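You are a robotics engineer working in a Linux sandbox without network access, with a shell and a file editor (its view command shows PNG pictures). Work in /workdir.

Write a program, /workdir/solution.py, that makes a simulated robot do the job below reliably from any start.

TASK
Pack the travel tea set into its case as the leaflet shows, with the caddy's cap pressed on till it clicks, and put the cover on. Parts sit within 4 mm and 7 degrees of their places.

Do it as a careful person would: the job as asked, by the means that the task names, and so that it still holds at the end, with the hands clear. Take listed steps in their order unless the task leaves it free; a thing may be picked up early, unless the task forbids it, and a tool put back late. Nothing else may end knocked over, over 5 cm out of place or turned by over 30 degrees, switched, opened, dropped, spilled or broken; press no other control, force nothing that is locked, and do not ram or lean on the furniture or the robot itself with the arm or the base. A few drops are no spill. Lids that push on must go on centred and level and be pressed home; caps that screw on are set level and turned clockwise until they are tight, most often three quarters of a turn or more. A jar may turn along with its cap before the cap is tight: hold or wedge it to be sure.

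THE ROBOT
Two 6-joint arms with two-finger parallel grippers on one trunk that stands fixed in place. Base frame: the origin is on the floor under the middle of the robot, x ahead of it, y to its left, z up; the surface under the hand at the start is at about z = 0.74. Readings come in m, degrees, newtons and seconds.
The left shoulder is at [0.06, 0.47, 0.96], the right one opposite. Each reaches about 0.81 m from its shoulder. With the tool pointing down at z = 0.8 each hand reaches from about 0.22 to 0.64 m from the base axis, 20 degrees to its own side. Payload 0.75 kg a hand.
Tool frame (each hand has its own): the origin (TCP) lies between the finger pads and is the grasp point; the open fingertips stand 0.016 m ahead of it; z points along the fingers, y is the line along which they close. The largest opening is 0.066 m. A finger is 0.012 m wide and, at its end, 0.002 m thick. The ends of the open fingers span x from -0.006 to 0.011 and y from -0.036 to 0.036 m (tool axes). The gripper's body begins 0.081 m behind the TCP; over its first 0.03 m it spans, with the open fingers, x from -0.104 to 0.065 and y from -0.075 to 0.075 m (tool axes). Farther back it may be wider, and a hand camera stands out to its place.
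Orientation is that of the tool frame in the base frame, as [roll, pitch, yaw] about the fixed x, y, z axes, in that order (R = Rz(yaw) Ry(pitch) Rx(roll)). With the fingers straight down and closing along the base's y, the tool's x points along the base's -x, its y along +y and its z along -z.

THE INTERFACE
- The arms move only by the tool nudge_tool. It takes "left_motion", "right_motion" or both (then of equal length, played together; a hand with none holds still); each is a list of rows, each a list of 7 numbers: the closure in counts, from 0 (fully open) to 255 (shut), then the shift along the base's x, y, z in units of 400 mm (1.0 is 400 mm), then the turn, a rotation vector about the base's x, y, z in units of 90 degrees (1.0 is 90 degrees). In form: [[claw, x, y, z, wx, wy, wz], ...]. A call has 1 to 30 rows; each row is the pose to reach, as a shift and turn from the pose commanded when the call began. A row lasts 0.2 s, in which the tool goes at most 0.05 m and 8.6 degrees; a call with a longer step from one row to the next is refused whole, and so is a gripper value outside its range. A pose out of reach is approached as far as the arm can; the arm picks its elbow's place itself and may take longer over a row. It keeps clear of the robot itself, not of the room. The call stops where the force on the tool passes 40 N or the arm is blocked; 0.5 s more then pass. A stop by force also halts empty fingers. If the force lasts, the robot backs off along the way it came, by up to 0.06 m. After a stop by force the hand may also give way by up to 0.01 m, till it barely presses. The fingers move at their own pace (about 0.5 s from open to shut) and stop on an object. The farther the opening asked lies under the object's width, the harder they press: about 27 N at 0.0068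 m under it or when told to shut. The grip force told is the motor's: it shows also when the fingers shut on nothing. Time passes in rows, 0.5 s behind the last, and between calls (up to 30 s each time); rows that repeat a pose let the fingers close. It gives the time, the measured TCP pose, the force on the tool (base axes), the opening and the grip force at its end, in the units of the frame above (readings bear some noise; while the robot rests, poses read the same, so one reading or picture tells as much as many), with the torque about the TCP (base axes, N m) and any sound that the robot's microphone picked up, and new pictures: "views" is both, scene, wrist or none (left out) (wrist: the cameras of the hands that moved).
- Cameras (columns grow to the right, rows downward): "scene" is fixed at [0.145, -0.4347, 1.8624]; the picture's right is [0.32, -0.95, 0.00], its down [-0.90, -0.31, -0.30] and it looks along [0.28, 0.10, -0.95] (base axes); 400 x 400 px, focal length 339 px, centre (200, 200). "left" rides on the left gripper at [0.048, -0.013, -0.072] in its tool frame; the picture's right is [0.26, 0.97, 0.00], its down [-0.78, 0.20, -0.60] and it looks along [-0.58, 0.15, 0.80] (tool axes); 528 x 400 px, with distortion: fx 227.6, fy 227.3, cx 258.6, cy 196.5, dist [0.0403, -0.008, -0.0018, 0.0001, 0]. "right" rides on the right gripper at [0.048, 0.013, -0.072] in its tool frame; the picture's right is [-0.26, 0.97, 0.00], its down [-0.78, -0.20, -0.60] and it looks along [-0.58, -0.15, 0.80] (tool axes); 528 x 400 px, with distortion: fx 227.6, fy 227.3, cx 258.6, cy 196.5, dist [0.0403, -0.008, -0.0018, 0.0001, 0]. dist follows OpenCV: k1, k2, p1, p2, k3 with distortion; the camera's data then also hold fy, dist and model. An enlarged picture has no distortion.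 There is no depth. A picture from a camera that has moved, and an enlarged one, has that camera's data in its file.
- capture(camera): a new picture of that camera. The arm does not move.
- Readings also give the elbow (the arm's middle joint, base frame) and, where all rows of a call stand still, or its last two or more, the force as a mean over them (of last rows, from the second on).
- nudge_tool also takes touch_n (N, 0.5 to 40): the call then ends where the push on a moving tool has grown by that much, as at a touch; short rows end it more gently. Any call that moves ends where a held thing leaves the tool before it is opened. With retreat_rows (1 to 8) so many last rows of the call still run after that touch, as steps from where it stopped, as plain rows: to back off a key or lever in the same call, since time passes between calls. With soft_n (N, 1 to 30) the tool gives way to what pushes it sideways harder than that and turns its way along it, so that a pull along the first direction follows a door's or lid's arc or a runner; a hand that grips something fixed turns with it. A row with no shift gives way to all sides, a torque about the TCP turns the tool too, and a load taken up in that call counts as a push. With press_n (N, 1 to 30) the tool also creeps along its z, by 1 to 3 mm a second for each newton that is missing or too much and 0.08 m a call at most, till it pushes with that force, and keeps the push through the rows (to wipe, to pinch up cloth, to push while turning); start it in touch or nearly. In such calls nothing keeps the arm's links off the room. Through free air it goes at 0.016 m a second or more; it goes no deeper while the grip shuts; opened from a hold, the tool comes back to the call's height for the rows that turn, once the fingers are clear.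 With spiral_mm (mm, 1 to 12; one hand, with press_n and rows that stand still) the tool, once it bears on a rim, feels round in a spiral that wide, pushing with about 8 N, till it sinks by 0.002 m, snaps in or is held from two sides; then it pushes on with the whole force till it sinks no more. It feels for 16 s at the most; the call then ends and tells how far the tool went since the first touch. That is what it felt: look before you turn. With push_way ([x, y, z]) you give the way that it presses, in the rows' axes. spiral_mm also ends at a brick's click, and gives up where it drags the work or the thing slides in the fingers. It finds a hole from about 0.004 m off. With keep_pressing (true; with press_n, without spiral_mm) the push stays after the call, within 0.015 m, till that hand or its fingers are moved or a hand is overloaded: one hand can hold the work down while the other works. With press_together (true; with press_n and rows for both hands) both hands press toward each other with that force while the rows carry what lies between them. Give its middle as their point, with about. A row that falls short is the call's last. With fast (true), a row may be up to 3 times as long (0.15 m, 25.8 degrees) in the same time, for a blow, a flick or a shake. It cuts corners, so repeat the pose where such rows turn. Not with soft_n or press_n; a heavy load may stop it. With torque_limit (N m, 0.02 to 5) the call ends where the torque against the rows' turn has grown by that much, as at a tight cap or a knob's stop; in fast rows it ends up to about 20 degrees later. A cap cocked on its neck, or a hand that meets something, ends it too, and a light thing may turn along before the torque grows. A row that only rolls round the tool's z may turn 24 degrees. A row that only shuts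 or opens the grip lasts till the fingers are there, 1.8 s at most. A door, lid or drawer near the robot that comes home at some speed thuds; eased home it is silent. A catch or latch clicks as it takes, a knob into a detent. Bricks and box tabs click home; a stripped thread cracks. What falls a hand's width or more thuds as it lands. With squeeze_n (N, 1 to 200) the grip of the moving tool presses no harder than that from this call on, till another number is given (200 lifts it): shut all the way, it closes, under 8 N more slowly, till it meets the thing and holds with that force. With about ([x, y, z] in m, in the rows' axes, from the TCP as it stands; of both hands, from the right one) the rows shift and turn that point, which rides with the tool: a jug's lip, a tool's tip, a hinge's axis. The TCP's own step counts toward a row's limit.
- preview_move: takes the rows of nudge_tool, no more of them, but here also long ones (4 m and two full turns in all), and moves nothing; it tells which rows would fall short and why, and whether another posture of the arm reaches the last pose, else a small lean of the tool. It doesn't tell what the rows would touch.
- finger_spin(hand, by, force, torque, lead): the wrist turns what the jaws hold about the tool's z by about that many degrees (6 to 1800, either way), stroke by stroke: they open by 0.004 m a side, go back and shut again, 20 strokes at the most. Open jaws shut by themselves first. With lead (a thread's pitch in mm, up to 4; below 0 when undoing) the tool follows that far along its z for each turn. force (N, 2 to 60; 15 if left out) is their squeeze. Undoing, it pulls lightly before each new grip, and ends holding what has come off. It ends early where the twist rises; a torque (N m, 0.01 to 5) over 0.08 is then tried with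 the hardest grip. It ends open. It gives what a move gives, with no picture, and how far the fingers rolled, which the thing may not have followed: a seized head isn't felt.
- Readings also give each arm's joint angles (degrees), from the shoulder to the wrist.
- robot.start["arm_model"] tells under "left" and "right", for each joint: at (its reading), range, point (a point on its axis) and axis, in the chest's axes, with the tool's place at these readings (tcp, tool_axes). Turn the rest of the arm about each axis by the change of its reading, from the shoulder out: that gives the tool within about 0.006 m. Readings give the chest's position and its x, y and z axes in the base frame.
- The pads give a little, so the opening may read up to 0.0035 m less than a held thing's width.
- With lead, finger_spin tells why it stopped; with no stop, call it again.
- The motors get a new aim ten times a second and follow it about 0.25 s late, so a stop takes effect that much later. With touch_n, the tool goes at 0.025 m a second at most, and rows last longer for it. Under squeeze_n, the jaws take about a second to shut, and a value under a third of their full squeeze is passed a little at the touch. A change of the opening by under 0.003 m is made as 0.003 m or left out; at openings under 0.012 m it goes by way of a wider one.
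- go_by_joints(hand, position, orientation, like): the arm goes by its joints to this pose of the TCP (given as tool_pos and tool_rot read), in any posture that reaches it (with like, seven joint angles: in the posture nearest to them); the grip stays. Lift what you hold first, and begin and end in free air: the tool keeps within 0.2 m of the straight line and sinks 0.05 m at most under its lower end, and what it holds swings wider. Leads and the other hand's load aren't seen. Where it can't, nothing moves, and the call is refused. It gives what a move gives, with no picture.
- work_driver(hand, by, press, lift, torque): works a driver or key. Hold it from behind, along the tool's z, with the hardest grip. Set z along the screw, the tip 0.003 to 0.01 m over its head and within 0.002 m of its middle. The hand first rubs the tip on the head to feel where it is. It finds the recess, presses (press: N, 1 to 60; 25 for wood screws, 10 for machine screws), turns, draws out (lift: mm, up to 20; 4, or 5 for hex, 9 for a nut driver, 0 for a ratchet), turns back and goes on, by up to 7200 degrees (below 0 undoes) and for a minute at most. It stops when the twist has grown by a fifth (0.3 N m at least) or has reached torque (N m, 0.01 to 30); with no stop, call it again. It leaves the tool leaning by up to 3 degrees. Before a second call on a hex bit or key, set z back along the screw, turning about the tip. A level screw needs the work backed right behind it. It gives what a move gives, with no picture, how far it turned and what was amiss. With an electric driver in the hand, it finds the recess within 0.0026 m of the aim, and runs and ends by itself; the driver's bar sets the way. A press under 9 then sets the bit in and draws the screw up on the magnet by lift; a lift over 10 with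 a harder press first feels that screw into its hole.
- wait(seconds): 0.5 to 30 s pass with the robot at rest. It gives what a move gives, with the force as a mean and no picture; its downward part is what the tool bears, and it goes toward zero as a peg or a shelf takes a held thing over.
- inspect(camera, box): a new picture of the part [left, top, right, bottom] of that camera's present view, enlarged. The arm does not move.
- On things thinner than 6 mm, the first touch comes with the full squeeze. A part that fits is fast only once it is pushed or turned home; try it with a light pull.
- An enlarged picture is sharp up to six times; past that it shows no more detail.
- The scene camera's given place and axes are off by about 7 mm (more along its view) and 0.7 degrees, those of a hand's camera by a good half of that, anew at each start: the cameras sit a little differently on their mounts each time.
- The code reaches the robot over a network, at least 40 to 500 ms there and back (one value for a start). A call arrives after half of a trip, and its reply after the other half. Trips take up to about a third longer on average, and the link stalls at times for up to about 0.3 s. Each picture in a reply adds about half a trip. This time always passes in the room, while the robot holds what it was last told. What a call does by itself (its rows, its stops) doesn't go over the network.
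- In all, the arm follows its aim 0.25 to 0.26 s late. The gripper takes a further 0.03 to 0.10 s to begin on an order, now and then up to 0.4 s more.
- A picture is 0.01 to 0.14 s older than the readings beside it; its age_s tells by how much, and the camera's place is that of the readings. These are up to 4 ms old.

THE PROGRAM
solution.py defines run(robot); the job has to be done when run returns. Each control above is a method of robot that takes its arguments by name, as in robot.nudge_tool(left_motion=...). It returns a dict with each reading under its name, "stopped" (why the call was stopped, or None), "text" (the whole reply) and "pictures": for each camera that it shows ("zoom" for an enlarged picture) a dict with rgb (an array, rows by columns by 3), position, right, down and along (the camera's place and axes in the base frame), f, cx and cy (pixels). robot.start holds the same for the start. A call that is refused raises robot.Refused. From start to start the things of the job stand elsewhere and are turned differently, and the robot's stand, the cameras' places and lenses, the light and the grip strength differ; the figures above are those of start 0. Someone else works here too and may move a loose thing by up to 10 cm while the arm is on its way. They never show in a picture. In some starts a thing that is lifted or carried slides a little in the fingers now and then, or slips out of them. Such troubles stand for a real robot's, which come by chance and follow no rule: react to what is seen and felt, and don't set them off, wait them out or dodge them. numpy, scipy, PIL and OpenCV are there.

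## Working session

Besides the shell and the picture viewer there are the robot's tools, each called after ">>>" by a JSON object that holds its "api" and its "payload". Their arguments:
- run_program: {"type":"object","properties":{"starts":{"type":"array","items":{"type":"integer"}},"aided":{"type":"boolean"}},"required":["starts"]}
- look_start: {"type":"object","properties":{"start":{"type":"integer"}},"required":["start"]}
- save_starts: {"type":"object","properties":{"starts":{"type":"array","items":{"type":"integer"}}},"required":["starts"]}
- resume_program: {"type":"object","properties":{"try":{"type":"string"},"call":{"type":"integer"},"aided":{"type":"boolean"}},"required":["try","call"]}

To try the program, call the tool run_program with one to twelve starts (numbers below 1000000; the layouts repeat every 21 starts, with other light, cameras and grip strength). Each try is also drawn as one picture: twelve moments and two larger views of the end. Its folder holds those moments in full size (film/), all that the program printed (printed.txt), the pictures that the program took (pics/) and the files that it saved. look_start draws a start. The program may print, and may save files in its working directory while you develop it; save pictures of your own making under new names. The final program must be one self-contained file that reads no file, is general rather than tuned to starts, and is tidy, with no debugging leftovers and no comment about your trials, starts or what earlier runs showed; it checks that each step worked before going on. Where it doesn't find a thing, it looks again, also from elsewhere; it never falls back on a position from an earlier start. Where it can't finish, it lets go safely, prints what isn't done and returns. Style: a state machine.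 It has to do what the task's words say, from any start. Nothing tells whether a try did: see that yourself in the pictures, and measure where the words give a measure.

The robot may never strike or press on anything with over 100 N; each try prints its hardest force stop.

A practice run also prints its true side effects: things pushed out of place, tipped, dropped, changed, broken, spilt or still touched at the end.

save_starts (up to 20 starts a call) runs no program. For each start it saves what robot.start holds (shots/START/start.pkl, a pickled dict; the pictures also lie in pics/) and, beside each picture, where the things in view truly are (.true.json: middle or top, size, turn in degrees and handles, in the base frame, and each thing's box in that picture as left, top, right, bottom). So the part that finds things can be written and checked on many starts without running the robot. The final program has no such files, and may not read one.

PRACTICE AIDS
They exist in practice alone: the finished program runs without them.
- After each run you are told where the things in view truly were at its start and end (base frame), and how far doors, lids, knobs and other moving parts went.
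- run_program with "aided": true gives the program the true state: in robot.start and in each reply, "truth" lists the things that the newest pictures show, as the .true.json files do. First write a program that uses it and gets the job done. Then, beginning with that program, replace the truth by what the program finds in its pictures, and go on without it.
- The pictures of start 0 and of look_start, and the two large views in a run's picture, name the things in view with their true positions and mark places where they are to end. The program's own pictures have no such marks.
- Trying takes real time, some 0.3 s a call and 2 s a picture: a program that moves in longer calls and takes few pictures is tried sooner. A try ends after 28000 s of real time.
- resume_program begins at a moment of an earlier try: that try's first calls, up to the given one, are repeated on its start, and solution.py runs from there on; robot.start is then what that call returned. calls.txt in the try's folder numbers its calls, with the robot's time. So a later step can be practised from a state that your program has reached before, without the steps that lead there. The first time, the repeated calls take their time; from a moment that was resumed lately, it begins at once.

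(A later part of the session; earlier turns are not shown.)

```bash
cd /workdir; cat src/a_core.py src/b_shapes.py
```

```text
"""Pack the travel tea set into its case in the leaflet's order and put the cover on.

The hand cameras fit the edges of known shapes. The same fits calibrate both arms, so that
things can be set down to about a millimetre. A state machine (see Job) takes each part from
where it lies to its place, by way of a free spot on the table where one arm cannot do both.
"""
import collections
import copy
import dataclasses
import functools
import itertools

import cv2
import numpy as np
from scipy.linalg import block_diag
from scipy.spatial import ConvexHull
from scipy.spatial.transform import Rotation

MM = 1e-3
DEG = np.pi / 180
UP = np.array([0.0, 0.0, 1.0])
HANDS = ("left", "right")
inv = np.linalg.inv
norm = np.linalg.norm


# ---------------------------------------------------------------- poses

def pose(rotation=None, position=(0.0, 0.0, 0.0)):
    """A 4 x 4 pose, or a stack of them."""
    rotation = np.eye(3) if rotation is None else np.asarray(rotation)
    position = np.asarray(position, float)
    T = np.zeros(np.broadcast_shapes(rotation.shape[:-2], position.shape[:-1]) + (4, 4))
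    T[..., :3, :3], T[..., :3, 3], T[..., 3, 3] = rotation, position, 1.0
    return T


def turn(axis, angle):
    """Rotation about the x, y or z axis (0, 1, 2) by an angle or an array of angles."""
    c, s = np.cos(angle), np.sin(angle)
    i, j = (axis + 1) % 3, (axis + 2) % 3
    R = np.zeros(np.shape(angle) + (3, 3))
    R[..., axis, axis], R[..., i, i], R[..., j, j], R[..., j, i], R[..., i, j] = 1.0, c, c, s, -s
    return R


def exp6(x):
    return pose(Rotation.from_rotvec(x[..., 3:]).as_matrix(), x[..., :3])


def log6(T):
    return np.r_[T[:3, 3], Rotation.from_matrix(T[:3, :3]).as_rotvec()]


def apply(T, points):
    return points @ np.swapaxes(T[..., :3, :3], -1, -2) + (T[..., None, :3, 3] if T.ndim > 2 else T[:3, 3])


def shifted(T, by):
    T = T.copy()
    T[..., :3, 3] += by
    return T


def unit(v):
    return v / (norm(v, axis=-1, keepdims=True) + 1e-12)


def capped(v, length):
    return unit(v) * min(norm(v), length)


def heading(T):
    return np.arctan2(T[1, 0], T[0, 0])


def lean(T):
    """Angle between a pose's z axis and the vertical."""
    return np.arccos(np.clip(T[..., 2, 2], -1.0, 1.0))


def levelled(T):
    """The pose after the smallest turn that sets its z axis upright."""
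    axis = np.cross(T[:3, 2], UP)
    axis = unit(axis) if norm(axis) > 1e-9 else T[:3, 0]
    return pose(Rotation.from_rotvec(axis * lean(T)).as_matrix() @ T[:3, :3], T[:3, 3])


def pointing(azimuth, tilt=0.0, roll=0.0):
    """Tool rotation with the fingers leaning from straight down toward an azimuth."""
    return turn(2, azimuth) @ turn(1, np.pi - tilt) @ turn(2, roll)


def between(A, B, count):
    """Poses on the straight way from A to B, A left out."""
    share = np.arange(1, count + 1)[:, None] / count
    rotvec = Rotation.from_matrix(B[:3, :3] @ A[:3, :3].T).as_rotvec()
    return pose(Rotation.from_rotvec(share * rotvec).as_matrix() @ A[:3, :3],
                A[:3, 3] + share * (B[:3, 3] - A[:3, 3]))


def spread(shift, tilt, spin=None, rise=None):
    """Standard deviations of a pose in its own axes, from millimetres and degrees."""
    return np.array([shift * MM, shift * MM, (shift if rise is None else rise) * MM,
                     tilt * DEG, tilt * DEG, (tilt if spin is None else spin) * DEG])


def twists(axes, points, T):
    """How a pose moves, in its own axes, when turned about each of some axes."""
    return np.c_[np.cross(axes, T[:3, 3] - points) @ T[:3, :3], axes @ T[:3, :3]].T


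def frame_twists(frame, T):
    """How a pose moves, in its own axes, when shifted along and turned about a frame's axes."""
    slides = np.r_[T[:3, :3].T @ frame[:3, :3], np.zeros((3, 3))]
    return np.c_[slides, twists(frame[:3, :3].T, frame[:3, 3], T)]


# ---------------------------------------------------------------- arm kinematics

UPPER_ARM, FOREARM, HAND_LENGTH, ELBOW_SET = 0.30594, 0.3, 0.1997, np.arctan2(0.06, 0.3)
REACH = 0.6
JOINT_LOW = np.array([-110, -70, 27.3, -110, 14, -168]) * DEG
JOINT_SLACK = np.array([5, 5, 6.5, 10, 6, 6]) * DEG
JOINT_HIGH = np.array([110, 71.2, 160, 110, 120, 168]) * DEG


def chain(base, q):
    """Tool pose, joint axes and points on them for waist, shoulder, elbow and three wrist angles."""
    q = np.moveaxis(np.asarray(q), -1, 0)
    shoulder, waist = base[:3, 3], base[:3, :3] @ turn(2, q[0])
    elbow = shoulder + UPPER_ARM * (waist @ turn(1, q[1] + ELBOW_SET))[..., 2]
    forearm = waist @ turn(1, q[1] + q[2])
    wrist = elbow + FOREARM * forearm[..., 2]
    rolled = forearm @ turn(2, q[3])
    R = rolled @ turn(1, q[4]) @ turn(2, q[5])
    axes = [waist[..., 2], waist[..., 1], waist[..., 1], forearm[..., 2], rolled[..., 1], R[..., 2]]
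    points = [shoulder + 0 * elbow, shoulder + 0 * elbow, elbow, wrist, wrist, wrist]
    return pose(R, wrist + HAND_LENGTH * R[..., 2]), np.stack(axes, -2), np.stack(points, -2)


def joints(base, T):
    """Elbow-up joint angles for tool poses; a pose out of reach gives a straight elbow."""
    T = inv(base) @ T
    R = T[..., :3, :3]
    d = T[..., :3, 3] - HAND_LENGTH * R[..., 2]
    far = norm(d, axis=-1)
    waist = np.arctan2(d[..., 1], d[..., 0])
    bend = np.arccos(np.clip((far ** 2 - UPPER_ARM ** 2 - FOREARM ** 2) / (2 * UPPER_ARM * FOREARM), -1, 1))
    upper = (np.arctan2(norm(d[..., :2], axis=-1), d[..., 2])
             - np.arctan2(FOREARM * np.sin(bend), UPPER_ARM + FOREARM * np.cos(bend)))
    M = np.swapaxes(turn(2, waist) @ turn(1, upper + bend), -1, -2) @ R
    return np.stack([waist, upper - ELBOW_SET, bend + ELBOW_SET, np.arctan2(M[..., 1, 2], M[..., 0, 2]),
                     np.arccos(np.clip(M[..., 2, 2], -1, 1)), np.arctan2(M[..., 2, 1], -M[..., 2, 0])], -1)


# ---------------------------------------------------------------- shapes (given in millimetres)

class Convex:
    """A convex solid: the hull of 3-D corners, or an (r, z) profile turned about the z axis."""

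    def __init__(self, corners):
        corners = np.array(corners, float) * MM
        self.round = corners.shape[1] == 2
        if self.round:
            a = np.arange(64) * np.pi / 32
            r, z = corners[:, :1], corners[:, 1:]
            self.points = np.stack([r * np.cos(a), r * np.sin(a), z + 0 * a], -1).reshape(-1, 3)
            corners = np.r_[corners, corners * [-1, 1]]
        else:
            self.points = corners
        planes = np.unique(ConvexHull(corners).equations.round(7), axis=0)
        self.planes = planes[planes[:, 0] >= 0] if self.round else planes

    def gap(self, P):
        """Distance of points from the surface, negative inside."""
        if self.round:
            P = np.stack([np.hypot(P[..., 0], P[..., 1]), P[..., 2]], -1)
        return (P @ self.planes[:, :-1].T + self.planes[:, -1]).max(-1)

    def outline(self, eye, count):
        """Points and tangents of the silhouette as seen from an eye."""
        rays = self.points - eye
        along = unit(rays.mean(0))
        across = unit(np.cross(along, [0.31, 0.57, 0.76]))
        flat = rays @ np.stack([across, np.cross(along, across)], 1) / np.maximum(rays @ along, MM)[:, None]
        ring = cv2.convexHull((flat * 1000).astype(np.float32), returnPoints=False)[:, 0]
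        ring = np.r_[ring, ring[0]]
        length = np.r_[0, np.cumsum(norm(np.diff(flat[ring], axis=0), axis=1))]
        at = (np.arange(count) + 0.5) / count * length[-1]
        i = np.searchsorted(length, at) - 1
        a, b = self.points[ring[i]], self.points[ring[i + 1]]
        return a + ((at - length[i]) / (length[i + 1] - length[i]))[:, None] * (b - a), unit(b - a)


def box(x, y, z):
    return Convex(list(itertools.product(x, y, z)))


def circle(r, z, count=40, centre=(0, 0), ridge=0.0):
    """Edge samples: point, tangent, and the half width of a bright band
    (0 for a plain edge, below 0 for one that is brighter on its right)."""
    a = (np.arange(count) + 0.5) * 2 * np.pi / count
    c, s, o = np.cos(a), np.sin(a), np.zeros(count)
    return np.stack([(centre[0] + r * c) * MM, (centre[1] + r * s) * MM, o + z * MM, -s, c, o, o + ridge * MM], 1)


def lip(edges, eye):
    """Edges with each bright band, taken as a round lip, given by its silhouettes from an eye."""
    bands = np.concatenate([edges[edges[:, 6] > 0] * [1, 1, 1, way, way, way, 1] for way in (-1, 1)])
    across = unit(np.cross(bands[:, 3:6], bands[:, :3] - eye))
    shown = across[:, 2] > np.where((across * bands[:, :3])[:, :2].sum(1) > 0, -0.2, 0.15)
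    bands = np.c_[bands[:, :3] + bands[:, 6:] * across, bands[:, 3:6], -bands[:, 6]]
    return np.r_[edges[edges[:, 6] <= 0], bands[shown]]


def signed(edges, way):
    """The edges of an outline that is brighter outside (way 1) or inside (way -1), seen from above."""
    return edges * [1, 1, 1, way, way, way, 0] - [0, 0, 0, 0, 0, 0, MM]


def line(a, b, step=6.0):
    a, b = np.array(a, float), np.array(b, float)
    count = max(2, int(norm(b - a) / step))
    share = (np.arange(count)[:, None] + 0.5) / count
    return np.c_[(a + share * (b - a)) * MM, np.tile(np.r_[unit(b - a), 0.0], (count, 1))]


def rectangle(x, y, z, step=6.0, centre=(0, 0), corner=0.0):
    """The sides of a rectangle, but for some length at each corner."""
    ends = np.array([(centre[0] + i * x, centre[1] + j * y, z) for i, j in ((-1, -1), (1, -1), (1, 1), (-1, 1))])
    return np.concatenate([line(a + corner * unit(b - a), b - corner * unit(b - a), step)
                           for a, b in zip(np.roll(ends, 1, 0), ends)])


def band(r, z, out, up, *paints, count=16, centre=(0, 0)):
    """A colour patch: points on a circle, their normals, and the paints that they may show."""
    rows = circle(r, z, count, centre)
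    return rows[:, :3], unit(np.c_[out * rows[:, 4], -out * rows[:, 3], np.full(count, up)]), paints


def spots(points, *paints, normal=UP):
    """A colour patch of single points."""
    points = np.array(list(points), float) * MM
    return points, np.tile(normal, (len(points), 1)), paints


def frame(x, y, z, *paints, step=40.0, out=0.0):
    """A colour patch along a rectangle."""
    rows = rectangle(x, y, z, step)
    return rows[:, :3], unit(np.c_[out * rows[:, 4], -out * rows[:, 3], np.ones(len(rows))]), paints


class Shape:
    """Convex pieces, the edges drawn on them, the silhouettes that are edges too (piece, samples,
    lowest and highest z), and the colour patches. Seen from close by, or fallen over, a thing may
    show finer edges. A hollow thing hides its own edges only behind its walls."""

    def __init__(self, pieces, edges=(), outlines=(), patches=(), fine=None, walls=None):
        self.pieces, self.patches, self.round, self.contents = pieces, patches, pieces[0].round, []
        self.walls = Shape(walls) if walls else self
        self.points = np.concatenate([piece.points for piece in pieces])
        self.outlines = [(pieces[i], *rest) for i, *rest in outlines]
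        self.edges = np.concatenate(edges) if edges else np.zeros((0, 7))
        self.fine = np.concatenate(fine) if fine else self.edges
        low, high = self.points.min(0), self.points.max(0)
        self.middle, self.height = (low + high) / 2, high[2]
        self.corners = np.array([self.middle] + list(itertools.product(*zip(low, high))))
        self.size = norm(self.points - self.middle, axis=1).max()
        self.radius = norm(self.points[:, :2], axis=1).max()

    def gap(self, P):
        return np.min([piece.gap(P) for piece in self.pieces], axis=0)


# A colour is log green, log red less that, and log blue less that, all against the fingers' grey.
TINTS = np.float32([[0, 1, 0], [1, -1, -1], [0, 0, 1]])
PAINTS = {name: np.float32(values) for name, values in {
    "table": (1.0, -0.12, -0.07, 0.22, 0.025, 0.025), "wood": (1.35, 0.165, -0.32, 0.17, 0.035, 0.065),
    "foam": (1.1, 0.03, -0.01, 0.15, 0.02, 0.02), "paper": (1.58, 0.0, 0.0, 0.14, 0.025, 0.025),
    "wicker": (1.05, 0.2, -0.33, 0.22, 0.045, 0.07), "cloth": (0.7, 0.25, -0.1, 0.36, 0.27, 0.2),
    "handle": (0.6, 0.2, -0.1, 0.29, 0.06, 0.055), "rim": (1.46, 0.02, -0.085, 0.15, 0.035, 0.035),
    "green": (1.04, -0.06, -0.24, 0.12, 0.04, 0.04), "green inside": (0.92, -0.15, -0.15, 0.16, 0.025, 0.025),
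    "blue": (0.42, -0.06, 0.21, 0.17, 0.08, 0.08), "blue inside": (0.9, -0.05, 0.025, 0.15, 0.015, 0.02),
    "white": (1.08, 0.04, -0.09, 0.14, 0.055, 0.05), "white inside": (0.95, 0.0, -0.018, 0.16, 0.015, 0.02),
    "black": (0.0, 0.19, -0.3, 0.22, 0.04, 0.06), "black inside": (-0.35, 0.2, -0.18, 0.25, 0.075, 0.09),
    "clay": (0.2, 0.56, -0.29, 0.12, 0.04, 0.04), "clay inside": (-0.4, 0.51, -0.17, 0.22, 0.1, 0.075),
    "cream": (1.19, 0.085, -0.21, 0.12, 0.025, 0.03), "cream inside": (0.68, 0.05, -0.175, 0.24, 0.022, 0.045),
    "foil": (1.25, 0.1, -0.4, 0.29, 0.055, 0.13), "label": (0.1, 0.85, -0.28, 0.2, 0.13, 0.075),
    "tin": (1.45, 0.0, -0.025, 0.24, 0.03, 0.032), "tin side": (0.58, 0.16, -0.3, 0.15, 0.1, 0.1),
    "steel": (1.5, -0.025, 0.025, 0.32, 0.03, 0.035), "steel inside": (0.92, -0.03, 0.055, 0.25, 0.016, 0.02),
    "mesh": (0.72, 0.08, -0.2, 0.16, 0.1, 0.09), "lid": (0.87, 0.335, -0.09, 0.12, 0.04, 0.04),
    "scoop": (0.56, 0.28, -0.33, 0.18, 0.05, 0.11),
}.items()}
PAINTS.update({name + " lit": (values + np.float32([0.25, 0, 0, 0.15, 0.01, 0.01])) for name, values in PAINTS.items()})
GROUND = ("table", "wood", "foam")


def vessel(profile, rim, thick, inside, outside):
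    """An open pot with a round lip, which is centred level with its profile's last point."""
    top, wide = profile[-1][1], max(r for r, _ in profile)
    return Shape([Convex(profile)], [circle(rim + 0.2, top + 0.4, 56, ridge=1.6)], [(0, 64, 3.0, top - 3.0)],
                 [band(0.6 * rim, top, 0, 1, inside, count=8), band(rim, top + 0.4, 0, 1, "rim"),
                  band(wide - 1, np.tile([0.35, 0.55, 0.75], 10) * top, 1, -0.2, outside, count=30),
                  band(wide + 8, 0, 1, 0.3, *GROUND)], fine=[circle(rim, top, 56, ridge=thick)])


def cup(inside, outside):
    return vessel([(14, 0), (18.45, 4.5), (20.75, 9), (22, 15), (23.6, 33)], 21.85, 1.05, inside, outside)


def trough(section, *sides):
    return Convex([(x, side * y, z) for x in (-53, 53) for side in sides for y, z in section])


PARTS = {
    "scoop": Shape(
        [trough([(0, 0), (4, 0.6), (8, 2.7), (10.4, 7), (10.9, 11), (10.9, 14.3)], -1, 1)],
        [line((-52, y, 14.3), (52, y, 14.3), 4) for y in (-10.9, -8.05, 8.05, 10.9)]
        + [line((x, side * a[0], a[1]), (x, side * b[0], b[1]), 1.2) for x in (-53, 53) for side in (-1, 1)
           for a, b in (((0, 2.7), (3.3, 3.1)), ((3.3, 3.1), (6.5, 5.5)), ((6.5, 5.5), (8.05, 11)), ((8.05, 14.3), (10.9, 14.3)))],
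        [(0, 90, -1, 13.8)],
        [spots(itertools.product(range(-30, 31, 12), (-5, 5), [8]), "scoop"),
         spots(itertools.product((-47, 47), (-5, 0, 5), [6]), "scoop"), frame(62, 21, 4, *GROUND, step=14, out=0.5)],
        walls=[trough(part, side) for side in (-1, 1) for part in (
            [(0, 0), (4, 0.6), (8, 2.7), (6.5, 5.5), (0, 2.7)], [(8, 2.7), (10.9, 9), (10.9, 14.3), (8.05, 14.3), (6.5, 5.5)])]),
    "green cup": cup("green inside", "green"),
    "blue cup": cup("blue inside", "blue"),
    "white cup": cup("white inside", "white"),
    "black cup": cup("black inside", "black"),
    "pot": vessel([(21, 0), (27.7, 6), (29.55, 11), (30, 17), (29.75, 30), (28.45, 44.9)], 26.95, 1.05, "clay inside", "clay"),
    "pitcher": vessel([(19, 0), (24.6, 6), (26.45, 11), (27.05, 17), (26.35, 35), (24.95, 59.1)], 23.8, 1.2, "cream inside", "cream"),
    "caddy": Shape(
        [Convex([(21.55, 0), (22.55, 1), (22.55, 50), (21.55, 51)]), Convex([(20.1, 51), (20.1, 61.5), (18.8, 62.4)])],
        [circle(18.8, 62.4), circle(22.55, 43.5), circle(22.55, 7.5)], [(0, 56, -1, 49), (1, 40, 54, 62)],
        [band(12, 63, 0, 1, "foil"), band(22.5, 36, 1, 0, "label"), band(22.5, 14, 1, 0, "label"),
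         band(31, 0, 1, 0.3, *GROUND)]),
    "cap": Shape(
        [Convex([(22.7, -0.3), (22.7, 14.35), (21.25, 16)])], [circle(21.25, 16, 56)], [(0, 56, -1, 13.8)],
        [band(18, 16, 0, 1, "tin"), band(8, 16, 0, 1, "tin", count=6), band(23, 7, 1, 0, "tin side"),
         band(31, 0, 1, 0.6, *GROUND)], fine=[circle(21.25, 16, 56), circle(22.7, 14.35, 56)]),
    "infuser": Shape(
        [Convex([(26.9, 25.3), (26.9, 36.6)]), Convex([(21, 0), (23.1, 2), (23.1, 25.3)])],
        [circle(26.9, 36.6, 56), circle(23.5, 36.6, 56)], [(0, 56, 24, 35.5), (1, 48, -1, 24)],
        [band(14, 37, 0, 1, "steel inside", count=8), band(25, 37, 0, 1, "steel"), band(23, 14, 1, -0.4, "mesh"),
         band(34, 0, 1, 0.3, *GROUND)]),
    "lid": Shape(
        [Convex([(27.3, 7), (27.1, 9.2), (18, 12), (7, 14)]), Convex([(7.9, 13), (6.9, 25), (6.7, 26.8)]),
         Convex([(21, 0), (21, 7)])],
        [], [(0, 72, 0, 30)],
        [band(23, 10, 0, 1, "lid"), band(12, 13, 0, 1, "lid", count=8), band(36, 2, 1, 0.8, *GROUND)],
        fine=[circle(27.1, 9.2, 60), circle(6.7, 26.8, 20)]),
}

FOAM, FLOOR = 25.0, 10.0
POCKETS = {"green cup": (-102, -23.8, 23.3), "blue cup": (-34, -23.8, 23.3), "white cup": (34, -23.8, 23.3),
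           "black cup": (102, -23.8, 23.3), "pot": (-88, 47, 31.45), "pitcher": (5, 47, 28.5), "caddy": (92, 47, 23.95)}
SLOT = (0, -71.5)
CASE = Shape(
    [box((-138.5, 138.5), (-93.5, 93.5), (0, FOAM)), box((-146, 146), (-101, 101), (0, FLOOR))],
    [circle(r, FOAM, 32, (x, y)) for x, y, r in POCKETS.values()]
    + [rectangle(54.55, 12.85, FOAM, centre=SLOT), signed(rectangle(134.9, 89.8, FOAM + 1.1), 1)], [],
    [spots(itertools.product(range(-120, 121, 60), (-70, 8), [FOAM]), "foam"), frame(124, 82, FOAM, "foam"),
     spots([(x + i, y + j, FLOOR + 1) for x, y, _ in list(POCKETS.values())[4:] for i, j in ((-7, 0), (7, 0), (0, 7), (0, -7))], "wood"),
     frame(166, 121, 0, "table", "wood", out=0.5)])
COVER = Shape(
    [box((-144.1, 144.1), (-99.2, 99.2), (0, 86.8)), box((-54.2, 54.2), (-7.7, 7.7), (107, 118)),
     box((-46, 46), (-5, 5), (86.8, 107))],
    [rectangle(144.1, 99.2, 86.8, 8)], [(0, 150, -1, 86), (1, 60, 100, 130)],
    [frame(130, 85, 87, "wood", step=70), spots([(x, 0, 116) for x in range(-36, 37, 12)], "handle"),
     frame(165, 120, 0, "table", out=3.0), frame(80, 50, 87, "wood")])
BOARD = Shape(
    [box((-140, 140), (-160, 160), (0, 8))], [signed(rectangle(140, 160, 8), -1)], [],
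    [frame(128, 148, 8, "wood"), frame(154, 174, 0, "table", out=0.3)])
BASKET = Shape(
    [Convex([(i * x, j * y, z) for i in (-1, 1) for j in (-1, 1) for x, y, z in ((200, 135, 0), (205, 140, 77))]),
     Convex([(i * x, j * y, z) for i in (-1, 1) for j in (-1, 1) for x, y, z in ((195, 130, 77), (170, 60, 138))])],
    [signed(rectangle(205, 140, 75, 8, corner=20), -1)], [],
    [frame(199, 134, 72, "wicker"), frame(175, 110, 40, "wicker", "cloth"), frame(222, 157, 0, "table", out=2.0)],
    walls=[box((-150, 150), (-60, 60), (0, 100))])
LEAFLET = Shape(
    [Convex([(x, y, z) for y in (-210, 210) for x, z in ((-96.5, 0), (96.5, 0), (0, 265))])], [], [],
    [spots([(-96.5 + 0.364 * z, y, z) for y in range(-195, 196, 30) for z in (8, 50)], "paper", normal=(-0.94, 0, 0.34)),
     spots([(-96.5 + 0.364 * z, y, z) for y in (-200, 200) for z in range(20, 200, 30)], "paper", normal=(-0.94, 0, 0.34)),
     spots([(-108, y, 0) for y in range(-200, 201, 25)] + [(x, y, 0) for x in (-90, -70) for y in (-230, 230)], "table")])

# Where each thing belongs: on what, at which place in that, and how far it has to go in.
SEATS = {"scoop": ("case", (*SLOT, 20.5), 5.5),
         **{name: ("case", (x, y, FLOOR), 16) for name, (x, y, _) in POCKETS.items()},
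         "cap": ("caddy", (0, 0, 52.5), 10), "infuser": ("pot", (0, 0, 19.5), 26.5), "lid": ("infuser", (0, 0, 30), 7),
         "cover": ("case", (0, 0, FLOOR), 17)}
NESTED = ("infuser", "lid")

PAD_X, TIP = 2.4, 17.0
FLANGE = ((11.5, -29.5), (16, -37), (17, -47), (17, -70))


def fingers(width):
    """Both fingers of a gripper that is open by a width (m), in the tool frame."""
    def corner(x, y, z):
        return PAD_X + x, side * (width / MM / 2 + y), z

    pieces, edges = [], []
    for side in (-1, 1):
        pieces.append(Convex([corner(s * x, y, z) for s in (-1, 1) for x, y, z in (
            (5.1, 0, TIP), (5.1, 2.5, TIP), (13.5, 17.5, -21), (27, 6, -47), (19, 25, -47), (22, 8, -75), (20, 27, -75))]))
        pieces.append(Convex([corner(s * x, y, z) for s in (-1, 1) for y in (18, 37.5) for x, z in FLANGE]))
        edges += [line(corner(4, 0, TIP), corner(-4, 0, TIP), 1.0), line(corner(5.1, 2.5, TIP), corner(13.45, 17.5, -21), 2.5),
                  line(corner(-5.1, 0, TIP), corner(-24.85, 5.5, -41), 3.5)]
    return Shape(pieces, edges)


class Body:
    """A thing in the room."""

    def __init__(self, name, shape, T):
        self.name, self.shape, self.T = name, shape, T

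    @property
    def middle(self):
        return apply(self.T, self.shape.middle)

    def gap(self, P):
        return self.shape.gap(apply(inv(self.T), P))


def filled(places):
    """The case with parts at places in it: their edges count as its own, their colours stand for its pockets'."""
    shape = copy.copy(CASE)
    shape.contents = [Body(name, PARTS[name], T) for name, T in places.items() if name in PARTS]
    tops = [(apply(body.T, points), normals, paints) for body in shape.contents[:5] for points, normals, paints in body.shape.patches[:1]]
    shape.patches = CASE.patches[:2] + tops + CASE.patches[3:]
    return shape
```

```bash
cd /workdir; cat src/g_plan.py src/e_arm.py
```

```text
# ---------------------------------------------------------------- planning grips and ways

# Height of the grip on the thing, how far the fingertips reach past it, width there, opening to go in.
HOLDS = {name: np.array(values) * MM for name, values in {
    "scoop": (12.5, 4.5, 22, 42), "pot": (33, 9, 59.5, 66), "pitcher": (45, 11, 52.5, 66), "caddy": (41, 10, 45, 62),
    "cap": (10, 6, 46, 62), "infuser": (33.5, 4.5, 54, 66), "lid": (21, 4.5, 14, 34), "cover": (112.5, 10, 16, 44),
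    **{name: (29, 7, 46.3, 63) for name in PARTS if "cup" in name}}.items()}
TRANSIT, BACK_OFF, LET_GO = 0.826, 0.075, 0.012
RELAY = 3.0


@functools.cache
def grips(name, fallen):
    """Tool poses, in a thing's frame, that hold it across its y axis, and what each costs.
    The dear ones hold it high up and by the very fingertips, which reaches farther, or lean to a side.
    The scoop is held off its middle, so that the camera sees both its ends."""
    shape, (height, depth) = SHAPES[name], HOLDS[name][:2]
    table = [(tilt, side, height, depth, abs(side) / 8) for side in (range(-48, 49, 8) if name == "scoop" else [0])
             for tilt in (0, 9, 18, 26, 33, 40, 46, 52, -9, -18, -26, -33, -40)]
    if shape.round:
        top = max(height, min(shape.height - 8 * MM, height + 5 * MM))
        table += [(tilt, side, top, reach * MM, 18 - 2.5 * reach + abs(side) / 2) for tilt in (43, 46, 49, 52, 55)
                  for side in (0, -8, 8, -13, 13) for reach in (6.5, 4.5, 2.5) if not side or tilt > 50 and reach > 4]
    if fallen:
        table += [(way * tilt, 0, height if tilt < 100 else 0.4 * shape.height, min(depth, 7 * MM), 0.0)
                  for tilt in (75, 90, 110, 128, 142) for way in (-1, 1)]
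    tilt, side, height, depth, cost = np.array(table).T
    R = turn(0, side * DEG) @ turn(1, np.pi - tilt * DEG)
    place = height[:, None] * UP - PAD_X * MM * R[..., 0] - (TIP * MM - depth)[:, None] * R[..., 2]
    return pose(R, place - [0.016 * (name == "scoop"), 0, 0]), cost


def equivalents(name, T, arm):
    """The poses in which a thing looks the same as at T."""
    if not SHAPES[name].round:
        return T @ pose(yaws(180))
    x, y, _ = T[2, :3] if lean(T) > 30 * DEG else (T - arm.base)[:3, 3] * [1, 1, 0] @ T[:3, :3]
    return T @ pose(turn(2, np.arctan2(y, x)) @ yaws(6))


def skin(x, y, z, step):
    """Points on the faces of a box."""
    axes = [np.linspace(*span, int(np.ceil((span[1] - span[0]) / step)) + 1) for span in (x, y, z)]
    return [p for p in itertools.product(*axes) if any(v in span for v, span in zip(p, (x, y, z)))]


STAND = Body("stand", Shape([box((-300, 180), (-620, 620), (0, 828))]), np.eye(4))
HAND = np.array(skin((-22, 22), (-76, 76), (-104, -79), 19) + skin((22, 66), (-28, 28), (-110, -72), 19)
                + skin((-114, -22), (-28, 28), (-136, -88), 20) + skin((-35, 35), (-30, 30), (-230, -100), 35)) * MM


def hand_cloud(width):
    """Points on the hand at an opening, each with the room that it needs."""
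    z = np.array([TIP, 12, 7, 0, -8, -18, -32, -47, -60])
    half, outer = np.interp(-z, [-TIP, 47], [5.1, 27]), np.interp(-z, [-TIP, 21, 47], [2.5, 17.5, 26])
    points = [np.c_[PAD_X + s * half, side * (width / MM / 2 + y), z] * MM
              for side in (-1, 1) for s in (-1, 0, 1) for y in ((TIP - z) * 0.09, outer)]
    flanges = [(PAD_X + s * x, side * (width / MM / 2 + y), z) for side in (-1, 1) for s in (-1, 1) for y in (28, 37) for x, z in FLANGE]
    body = np.r_[HAND, np.array(flanges) * MM]
    return np.r_[np.c_[np.concatenate(points), np.tile(1 + (TIP - z) / 20, len(points)) * MM],
                 np.c_[body, np.full(len(body), 5 * MM)]]


def load_cloud(shape, grip):
    """Points on a held thing, each with the room that it needs."""
    points = shape.points[::max(1, len(shape.points) // 60)]
    if not shape.round:
        points = np.r_[points, rectangle(*shape.corners[-1, :2] / MM, 0, 20)[:, :3]]
    return np.c_[apply(inv(grip), points), np.full(len(points), 0.12 * shape.radius)]


def clearance(poses, cloud, bodies, floor=TABLE, most=0.02):
    """For each tool pose, the least room that a cloud has to spare, up to a limit."""
    P = apply(np.float32(poses), np.float32(cloud[:, :3]))
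    room = np.minimum(P[..., 2] - floor, most + cloud[:, 3])
    for body in (STAND, *bodies):
        corners = apply(body.T, body.shape.corners)
        low, high = corners.min(0) - most - 6 * MM, corners.max(0) + most + 6 * MM
        near = np.nonzero((P[..., 2] < high[2]) & (P[..., 1] < high[1]) & (P[..., 1] > low[1])
                          & (P[..., 0] < high[0]) & (P[..., 0] > low[0]))
        room[near] = np.minimum(room[near], body.gap(P[near]))
    return (room - cloud[:, 3]).min(-1)


def backed(T, by):
    return shifted(T, -by * T[..., :3, 2])


def raised(T, cloud):
    """Tool poses lifted, where need be, till a cloud clears everything that stands on the table."""
    lowest = (apply(T, cloud[:, :3])[..., 2] - cloud[:, 3]).min(-1)
    return shifted(T, np.maximum(TRANSIT - lowest, 0)[..., None] * UP)


def strain(arm, T):
    """How awkward tool poses are for an arm (infinite where it cannot take them).
    Poses like one that has failed count as awkward too."""
    q, possible = arm.solve(T)
    _, shoulder, elbow, roll, pitch, spin = np.moveaxis(q / DEG, -1, 0)
    cost = ((np.maximum(shoulder - 68, 0) / 3) ** 2 + (np.maximum(42 - elbow, 0) / 12) ** 2
            + (np.maximum(np.abs(pitch - 58) - 32, 0) / 8) ** 2 + (roll / 65) ** 4 + (spin / 125) ** 4)
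    for failed in arm.shunned:
        cost += 2 * np.exp(-np.square((T - failed) / [0.5, 0.5, 0.5, 0.04]).sum((-2, -1)))
    return np.where(possible, cost, np.inf)


def stances(arm, name, T, bodies, opening, holds, prices=0.0):
    """For each of some grips, the best tool pose on a thing that is at a pose, and its cost."""
    poses = equivalents(name, T, arm)
    tools = poses[:, None] @ holds
    lift = max(TRANSIT - apply(poses[0], SHAPES[name].points)[:, 2].min(), 0.02) * UP
    away = arm.drawn_in(np.stack([shifted(tools, lift), backed(tools, BACK_OFF)]))
    cost = (strain(arm, tools) + 0.3 * strain(arm, away).sum(0) + 0.5 * prices
            + ((np.pi - lean(tools)) / (32 * DEG)) ** 2 + (tools[..., 2, 1] / 0.25) ** 2)
    cloud, tried = hand_cloud(opening), np.zeros(cost.shape, bool)
    front = cloud[:, 2] > -0.03
    for _ in range(len(poses)):
        best = cost.argmin(0), np.arange(cost.shape[1])
        fresh = tuple(index[~tried[best] & np.isfinite(cost[best])] for index in best)
        if not len(fresh[0]):
            break
        T = tools[fresh]
        way = np.stack([backed(T, by) for by in (0.025, 0.05, BACK_OFF)] + [shifted(T, share * lift) for share in (0.4, 1)])
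        tips, rest = (clearance(np.r_[T[None], arm.drawn_in(way)], cloud[part], bodies) for part in (front, ~front))
        room, spare = np.minimum(tips, rest).min(0), np.r_[tips[1:], rest].min(0)
        cost[fresh] += np.where((tips.min(0) > -0.3 * MM) & (room > -2.5 * MM), 2 * (1 - spare / 0.02) ** 4 + np.exp(-room / MM), np.inf)
        tried[fresh] = True
    best = cost.argmin(0), np.arange(cost.shape[1])
    return cost[best], tools[best]


@dataclasses.dataclass
class Leg:
    """One arm's way to take a thing from its origin to a goal (None for its seat) with one grip."""
    cost: float
    name: str
    arm: Arm
    grip: np.ndarray
    origin: np.ndarray
    take: np.ndarray
    goal: np.ndarray
    leave: np.ndarray


def free_spots(scene, name):
    """Poses on flat, open ground between the arms where a part could be set down, with their costs, best first."""
    shape, bodies = SHAPES[name], scene.others("board")
    spots = lattice(((0.31, 0.6), (-0.3, 0.3)), 0.015, TABLE, yaws(360 if shape.round else 30, (0, 180)))
    foot = apply(spots, shape.patches[-1][0] * [1, 1, 0])
    level = scene.level(foot)
    spots[:, 2, 3] = level[:, 0]
    room = np.min([body.gap(foot + 0.012 * UP).min(1) for body in bodies], axis=0)
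    far = np.hypot(spots[:, 0, 3] - 0.06, np.abs(spots[:, 1, 3]) + 0.47)
    costs = np.maximum(far - 0.55, 0) / 0.04 + np.maximum(0.05 - room, 0) / 0.02
    costs[(np.ptp(level, axis=1) > 0) | (room < 0.012) | (foot[..., 0].min(1) < 0.275)] = np.inf
    while np.isfinite(costs.min()):
        spot = spots[costs.argmin()]
        yield spot, costs.min()
        costs[(norm(spots[:, :2, 3] - spot[:2, 3], axis=1) < 0.04) & (np.abs(spots[:, :3, 0] @ spot[:3, 0]) > 0.95)] = np.inf


def plan(scene, arms, name, aside=False):
    """The next leg toward a thing's seat: straight there, or to a free spot from where it goes better.
    To set a part aside is to take it to any free spot. A scoop that lies rolled over against
    something is laid down there as it is, and rights itself. A round part that has fallen
    and cannot be stood up from where it lies is first laid down the better way round."""
    bodies, origin, (_, _, width, opening) = scene.others(name), scene.bodies[name].T, HOLDS[name]
    shape, rolled = SHAPES[name], name == "scoop" and 25 * DEG < lean(origin) < 70 * DEG
    rest = toppled(shape, turn(0, np.arcsin(origin[2, 1])))[0] if rolled else np.eye(4)
    fallen = bool(shape.round and lean(origin) > 50 * DEG)

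    def table(T, opening=opening):
        return {arm: stances(arm, name, T, bodies, opening, *grips(name, fallen)) for arm in arms}

    def best(sources, targets, goal, onward=0.0):
        arm = min(arms, key=lambda arm: (sources[arm][0] + targets[arm][0]).min())
        costs = sources[arm][0] + targets[arm][0]
        k = costs.argmin()
        return Leg(costs[k] + onward, name, arm, grips(name, fallen)[0][k], origin, sources[arm][1][k], goal, targets[arm][1][k])

    sources = table(origin)
    targets = None if aside else table(scene.seat(name), min(width + LET_GO, OPEN))
    legs = [] if aside else [best(sources, targets, None)]
    for count, (spot, cost) in enumerate(itertools.islice(free_spots(scene, name), 30) if name in PARTS else ()):
        least = min((leg.cost for leg in legs), default=np.inf)
        if least < RELAY + cost + 0.5 or (count > 5 and least < 15):
            break
        there = table(spot)
        onward = RELAY + 0.3 * cost + (0 if aside else best(there, targets, None).cost)
        legs.append(best(sources, table(spot @ rest) if rolled else there, spot @ rest, onward))
        if fallen and count < 4 and min(least, legs[-1].cost) > 10:
            for goal in spot @ pose(yaws(45)) @ toppled(shape, turn(0, min(lean(origin), 90 * DEG)))[0]:
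                lying = table(goal)
                legs.append(best(sources, lying, goal, onward + RELAY + min(best(lying, there, spot).cost, 25)))
    return min((leg for leg in legs if np.isfinite(leg.cost)), key=lambda leg: leg.cost, default=None)


def diverted(scene, leg, grip, aside):
    """A leg with a new end that suits the present grip: the seat, else a free spot, else its origin."""
    name = leg.name
    spots = free_spots(scene, name) if name in PARTS and "case" not in scene.lost else ()
    goals = [] if aside else [leg.goal]
    for goal in itertools.chain(goals, (spot for spot, _ in itertools.islice(spots, 30)), [leg.origin]):
        cost, tool = stances(leg.arm, name, scene.seat(name) if goal is None else goal, scene.others(name),
                             min(HOLDS[name][2] + LET_GO, OPEN), grip[None])
        if cost[0] < 15:
            return dataclasses.replace(leg, grip=grip, goal=goal, leave=tool[0])
    lowest = [apply(T, SHAPES[name].points)[:, 2].min() for T in (leg.origin, leg.take @ inv(grip))]
    leave = shifted(leg.take, (lowest[0] - lowest[1]) * UP)
    return dataclasses.replace(leg, grip=grip, goal=leave @ inv(grip), leave=leave)


def outlooks(arm, point, bodies):
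    """Tool poses from which an arm's camera sees a point from up to three sides, and their cost."""
    radial, tilts = np.arctan2(*(point - arm.base[:3, 3])[1::-1]), np.arange(-10, 51, 10) * DEG
    R = pointing(radial + np.array([[-55], [0], [55]]) * DEG, tilts)
    T = raised(pose(R, point - R @ [-0.06, 0.0, 0.165]), hand_cloud(OPEN))
    costs = strain(arm, T) + (tilts / (40 * DEG)) ** 2
    costs[clearance(T, hand_cloud(OPEN), bodies) < 0.015] = np.inf
    return [row[cost.argmin()] for row, cost in zip(T, costs) if cost.min() < 20], np.minimum(costs.min(1), 20).sum()


def route(arm, goal, cloud, bodies):
    """Joint angles for a way to a tool pose: direct where that is clear, else higher and nearer the shoulder."""
    start, best = arm.tool, (-np.inf, None)
    for rise, pull in ((0, 0), (0.03, 0), (0.03, 0.04), (0.07, 0.06), (0.1, 0.12), (0.12, 0.18)):
        vias = [shifted(T, rise * UP - pull * unit((T - arm.base)[:3, 3] * [1, 1, 0])) for T in (start, goal) if rise]
        q, possible = arm.solve(np.array([start] + vias + [goal]))
        if not possible[1:].all():
            continue
        marks = np.r_[0, np.cumsum(np.abs(np.diff(q, axis=0) / [1, 1, 1.5, 2, 2, 2]).max(1) + 1e-6)]
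        count = int(marks[-1] / (3.5 * DEG)) + 3
        at = marks[-1] * (0.5 - 0.5 * np.cos(np.pi * np.arange(count + 1) / count))
        path = np.stack([np.interp(at, marks, angles) for angles in q.T], 1)
        tools, _, points = chain(arm.base, path)
        room = clearance(tools, cloud, bodies, TRANSIT - 0.025, 0.03)
        forearm = points[:, 2:3] + np.linspace(0, 1, 7)[:, None] * (points[:, 3:4] - points[:, 2:3])
        room = np.min([room] + [body.gap(forearm).min(1) - 0.035 for body in bodies if body.name == "leaflet"], axis=0)
        needed = np.min([room[k] - 2 * MM + 0.2 * norm(tools[:, :3, 3] - tools[k, :3, 3], axis=1) for k in (0, -1)], axis=0)
        best = max(best, ((room - np.minimum(needed, 0.015)).min(), path[1:]), key=lambda entry: entry[0])
        if best[0] >= 0:
            break
    if best[0] < -0.012:
        raise Blocked("no free way")
    return best[1]


# ---------------------------------------------------------------- moving an arm

OPEN = 0.066
FRICTION = np.array([0.33, 0.66, 0.43, 0.1, 0.08, 0.3]) * DEG
SAG = np.array([2.75, 1.5, 3.0]) * DEG
SCATTER = spread(0.5, 0.12)


class Blocked(Exception):
    """An arm cannot go where it is meant to."""


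class Arm:
    """One arm. It rests off its aim by a pose offset, by its sag, and by a friction band against
    each joint's last motion. A Kalman filter learns the three, and every row makes up for them."""

    def __init__(self, robot, hand):
        self.robot, self.hand, self.reply = robot, hand, robot.start
        start = robot.start
        shoulder = start["chest position"] + np.array(start["arm_model"][hand]["point"][1]) @ start["chest axes"]
        self.given_base = self.base = pose(None, shoulder)
        self.side = 1 if hand == "left" else -1
        self.given_mount = inv(self.reading) @ camera_pose(start["pictures"][hand])
        self.mount, self.offset, self.play = self.given_mount, np.zeros(6), np.zeros(6)
        self.claw, self.heard, self.shunned = 0.0, "", []
        self._restart(sagged=True)

    @property
    def reading(self):
        rotation = Rotation.from_euler("xyz", self.reply[self.hand + "_tool_rot"], degrees=True)
        return pose(rotation.as_matrix(), self.reply[self.hand + "_tool_pos"])

    @property
    def q(self):
        return joints(self.given_base, self.reading)

    @property
    def tool(self):
        """Where the tool truly is."""
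        return chain(self.base, self.q + self.offset + self.play)[0]

    @property
    def width(self):
        return self.reply[self.hand + "_grip_width"]

    @property
    def push(self):
        """The force with which the tool presses down, friction included."""
        return self.reply[self.hand + "_contact_force"][2]

    def solve(self, T):
        """True joint angles for true tool poses, and whether the arm can take them with ease."""
        q = joints(self.base, T)
        return q, np.all((np.minimum(q, q - self.offset) > JOINT_LOW) & (q - self.offset < JOINT_HIGH), axis=-1)

    def drawn_in(self, T, margin=4 * MM):
        """Tool poses eased into reach: set steeper where the wrist would be nearly straight,
        and drawn toward the shoulder till they leave a margin."""
        waist, _, _, roll, pitch, _ = np.moveaxis(joints(self.base, T), -1, 0)
        steeper = 0.6 * np.maximum(19 * DEG - pitch * np.sign(np.cos(roll) + 0.5), 0)
        T = pose(turn(2, waist) @ turn(1, steeper) @ turn(2, -waist) @ T[..., :3, :3], T[..., :3, 3])
        wrist = T[..., :3, 3] - HAND_LENGTH * T[..., :3, 2] - self.base[:3, 3]
        excess = norm(wrist[..., :2], axis=-1) - np.sqrt(np.maximum((REACH - margin) ** 2 - wrist[..., 2] ** 2, 0))
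        return shifted(T, -np.maximum(excess, 0)[..., None] * unit(wrist * [1, 1, 0]))

    def _restart(self, sagged):
        """Begin the filter anew, with the aim taken from the readings."""
        self.lag = np.r_[np.zeros(6), FRICTION, SAG]
        self.lag_doubt = np.diag(np.r_[spread(3, 1.0), 0.2 * FRICTION + 0.02 * DEG, 0.3 * SAG] ** 2)
        self.aim = self.q - sagged * self._slopes(self.q, np.zeros(6))[0] @ self.lag

    def _slopes(self, q, way):
        """How the joints' lag depends on the filter's state, and on a change of the tool's pose."""
        T, axes, points = chain(self.given_base, np.maximum(q, JOINT_LOW - JOINT_SLACK))
        by_pose = inv(twists(axes, points, T))
        lever = np.cross(axes, T[:3, 3] - 0.12 * T[:3, 2] - points)[:, 2]
        sag = -lever[:, None] * np.eye(4)[[3, 0, 1, 2, 2, 3], :3]
        return np.c_[by_pose[:, :3] @ T[:3, :3].T, by_pose[:, 3:], -np.diag(way), sag], by_pose

    def _send(self, aims):
        """Play joint aims as rows."""
        targets, last = [], chain(self.given_base, self.aim)[0]
        for T in chain(self.given_base, aims)[0]:
            step = log6(inv(last) @ T)
            targets += list(between(last, T, int(max(norm(step[:3]) / 0.048, norm(step[3:]) / (8.2 * DEG))) + 1))
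            last = T
        for batch in np.array_split(np.array(targets), (len(targets) + 20) // 21):
            base = chain(self.given_base, self.aim)[0]
            rotvec = Rotation.from_matrix(batch[:, :3, :3] @ base[:3, :3].T).as_rotvec(degrees=True)
            rows = np.c_[np.full(len(batch), self.claw), (batch[:, :3, 3] - base[:3, 3]) / 0.4, rotvec / 90]
            self.reply = self.robot.nudge_tool(**{self.hand + "_motion": rows.tolist()})
            self.aim = joints(self.given_base, batch[-1])
            self.heard += str(self.reply.get("heard", ""))
            if self.reply["stopped"] or "out of reach" in self.reply["text"]:
                self._restart(sagged=not self.reply["stopped"])
                raise Blocked(self.reply["stopped"] or "out of reach")

    def _learn(self, H, by_pose, lag):
        """Correct the filter by the lag measured at some joints. A wild reading counts for less."""
        error = lag - H @ self.lag
        doubt = H @ self.lag_doubt @ H.T + by_pose * SCATTER ** 2 @ by_pose.T + (0.04 * DEG) ** 2 * np.eye(len(H))
        gain = self.lag_doubt @ H.T @ inv(doubt) / max(1.0, np.sqrt(error @ inv(doubt) @ error / 40))
        self.lag = self.lag + gain @ error
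        self.lag_doubt -= gain @ H @ self.lag_doubt

    def follow(self, path, learn=np.inf):
        """Go through true joint angles, one row each. An end that is too high by learn or more
        is put down to a contact, and does not teach the filter."""
        path = np.asarray(path) - self.offset - self.play
        if (path < np.minimum(JOINT_LOW - JOINT_SLACK, self.q - DEG)).any() or (path > JOINT_HIGH + JOINT_SLACK).any():
            raise Blocked("out of reach")
        here, way, aims, before = self.q, np.zeros(6), [], self.reading
        for q in path:
            moves = np.abs(q - here) > 0.05 * DEG
            way, here = np.where(moves, np.sign(q - here), way), np.where(moves, q, here)
            slopes, by_pose = self._slopes(here, way)
            aims.append(here - slopes @ self.lag)
        wanted, aimed = chain(self.given_base, np.array([path, aims]))[0][..., :3, 3]
        if norm(aimed - wanted, axis=1).max() > 0.06:
            self._restart(sagged=True)
            raise Blocked("the arm lags too far")
        self._send(np.array(aims + aims[-1:] * 2))
        travel = min(norm(log6(inv(before) @ self.reading) * [1, 1, 1, 0.2, 0.2, 0.2]), 0.3)
        self.lag_doubt[:6, :6] += np.diag(spread(0.1 + 3 * travel, 0.02 + 0.6 * travel) ** 2)
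        if way.any() and max(self.reading[2, 3] - wanted[-1, 2], 0) < learn:
            self._learn(slopes[way != 0], by_pose[way != 0], (self.q - self.aim)[way != 0])

    def straight(self, T, step=0.012, learn=np.inf):
        """Go along a straight line to a true tool pose."""
        way = log6(inv(self.tool) @ T)
        count = int(max(norm(way[:3]) / step, norm(way[3:]) / (5 * DEG))) + 1
        self.follow(self.solve(between(self.tool, T, count))[0], learn)

    def settle(self, T, within, learn=np.inf):
        """Go to a true tool pose, and try again while it is missed. Returns the last miss."""
        for _ in range(4):
            self.straight(T, 0.008, learn)
            miss = log6(inv(self.tool) @ T)
            if (self.tool - T)[2, 3] >= learn or norm(miss[:3] * [1, 1, 0.5]) < within and norm(miss[3:]) < 0.8 * DEG:
                break
        return norm(miss[:3])

    def grip(self, width):
        """Open the fingers to a width, or shut them (width 0)."""
        self.claw = float(np.clip(255 * (1 - width / OPEN), 0, 255))
        self._send(np.array([self.aim] * 2))

    def look(self):
        reply = self.robot.capture(camera=self.hand)
        self.heard += str(reply.get("heard", ""))
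        return Shot(self, reply["pictures"][self.hand])
```

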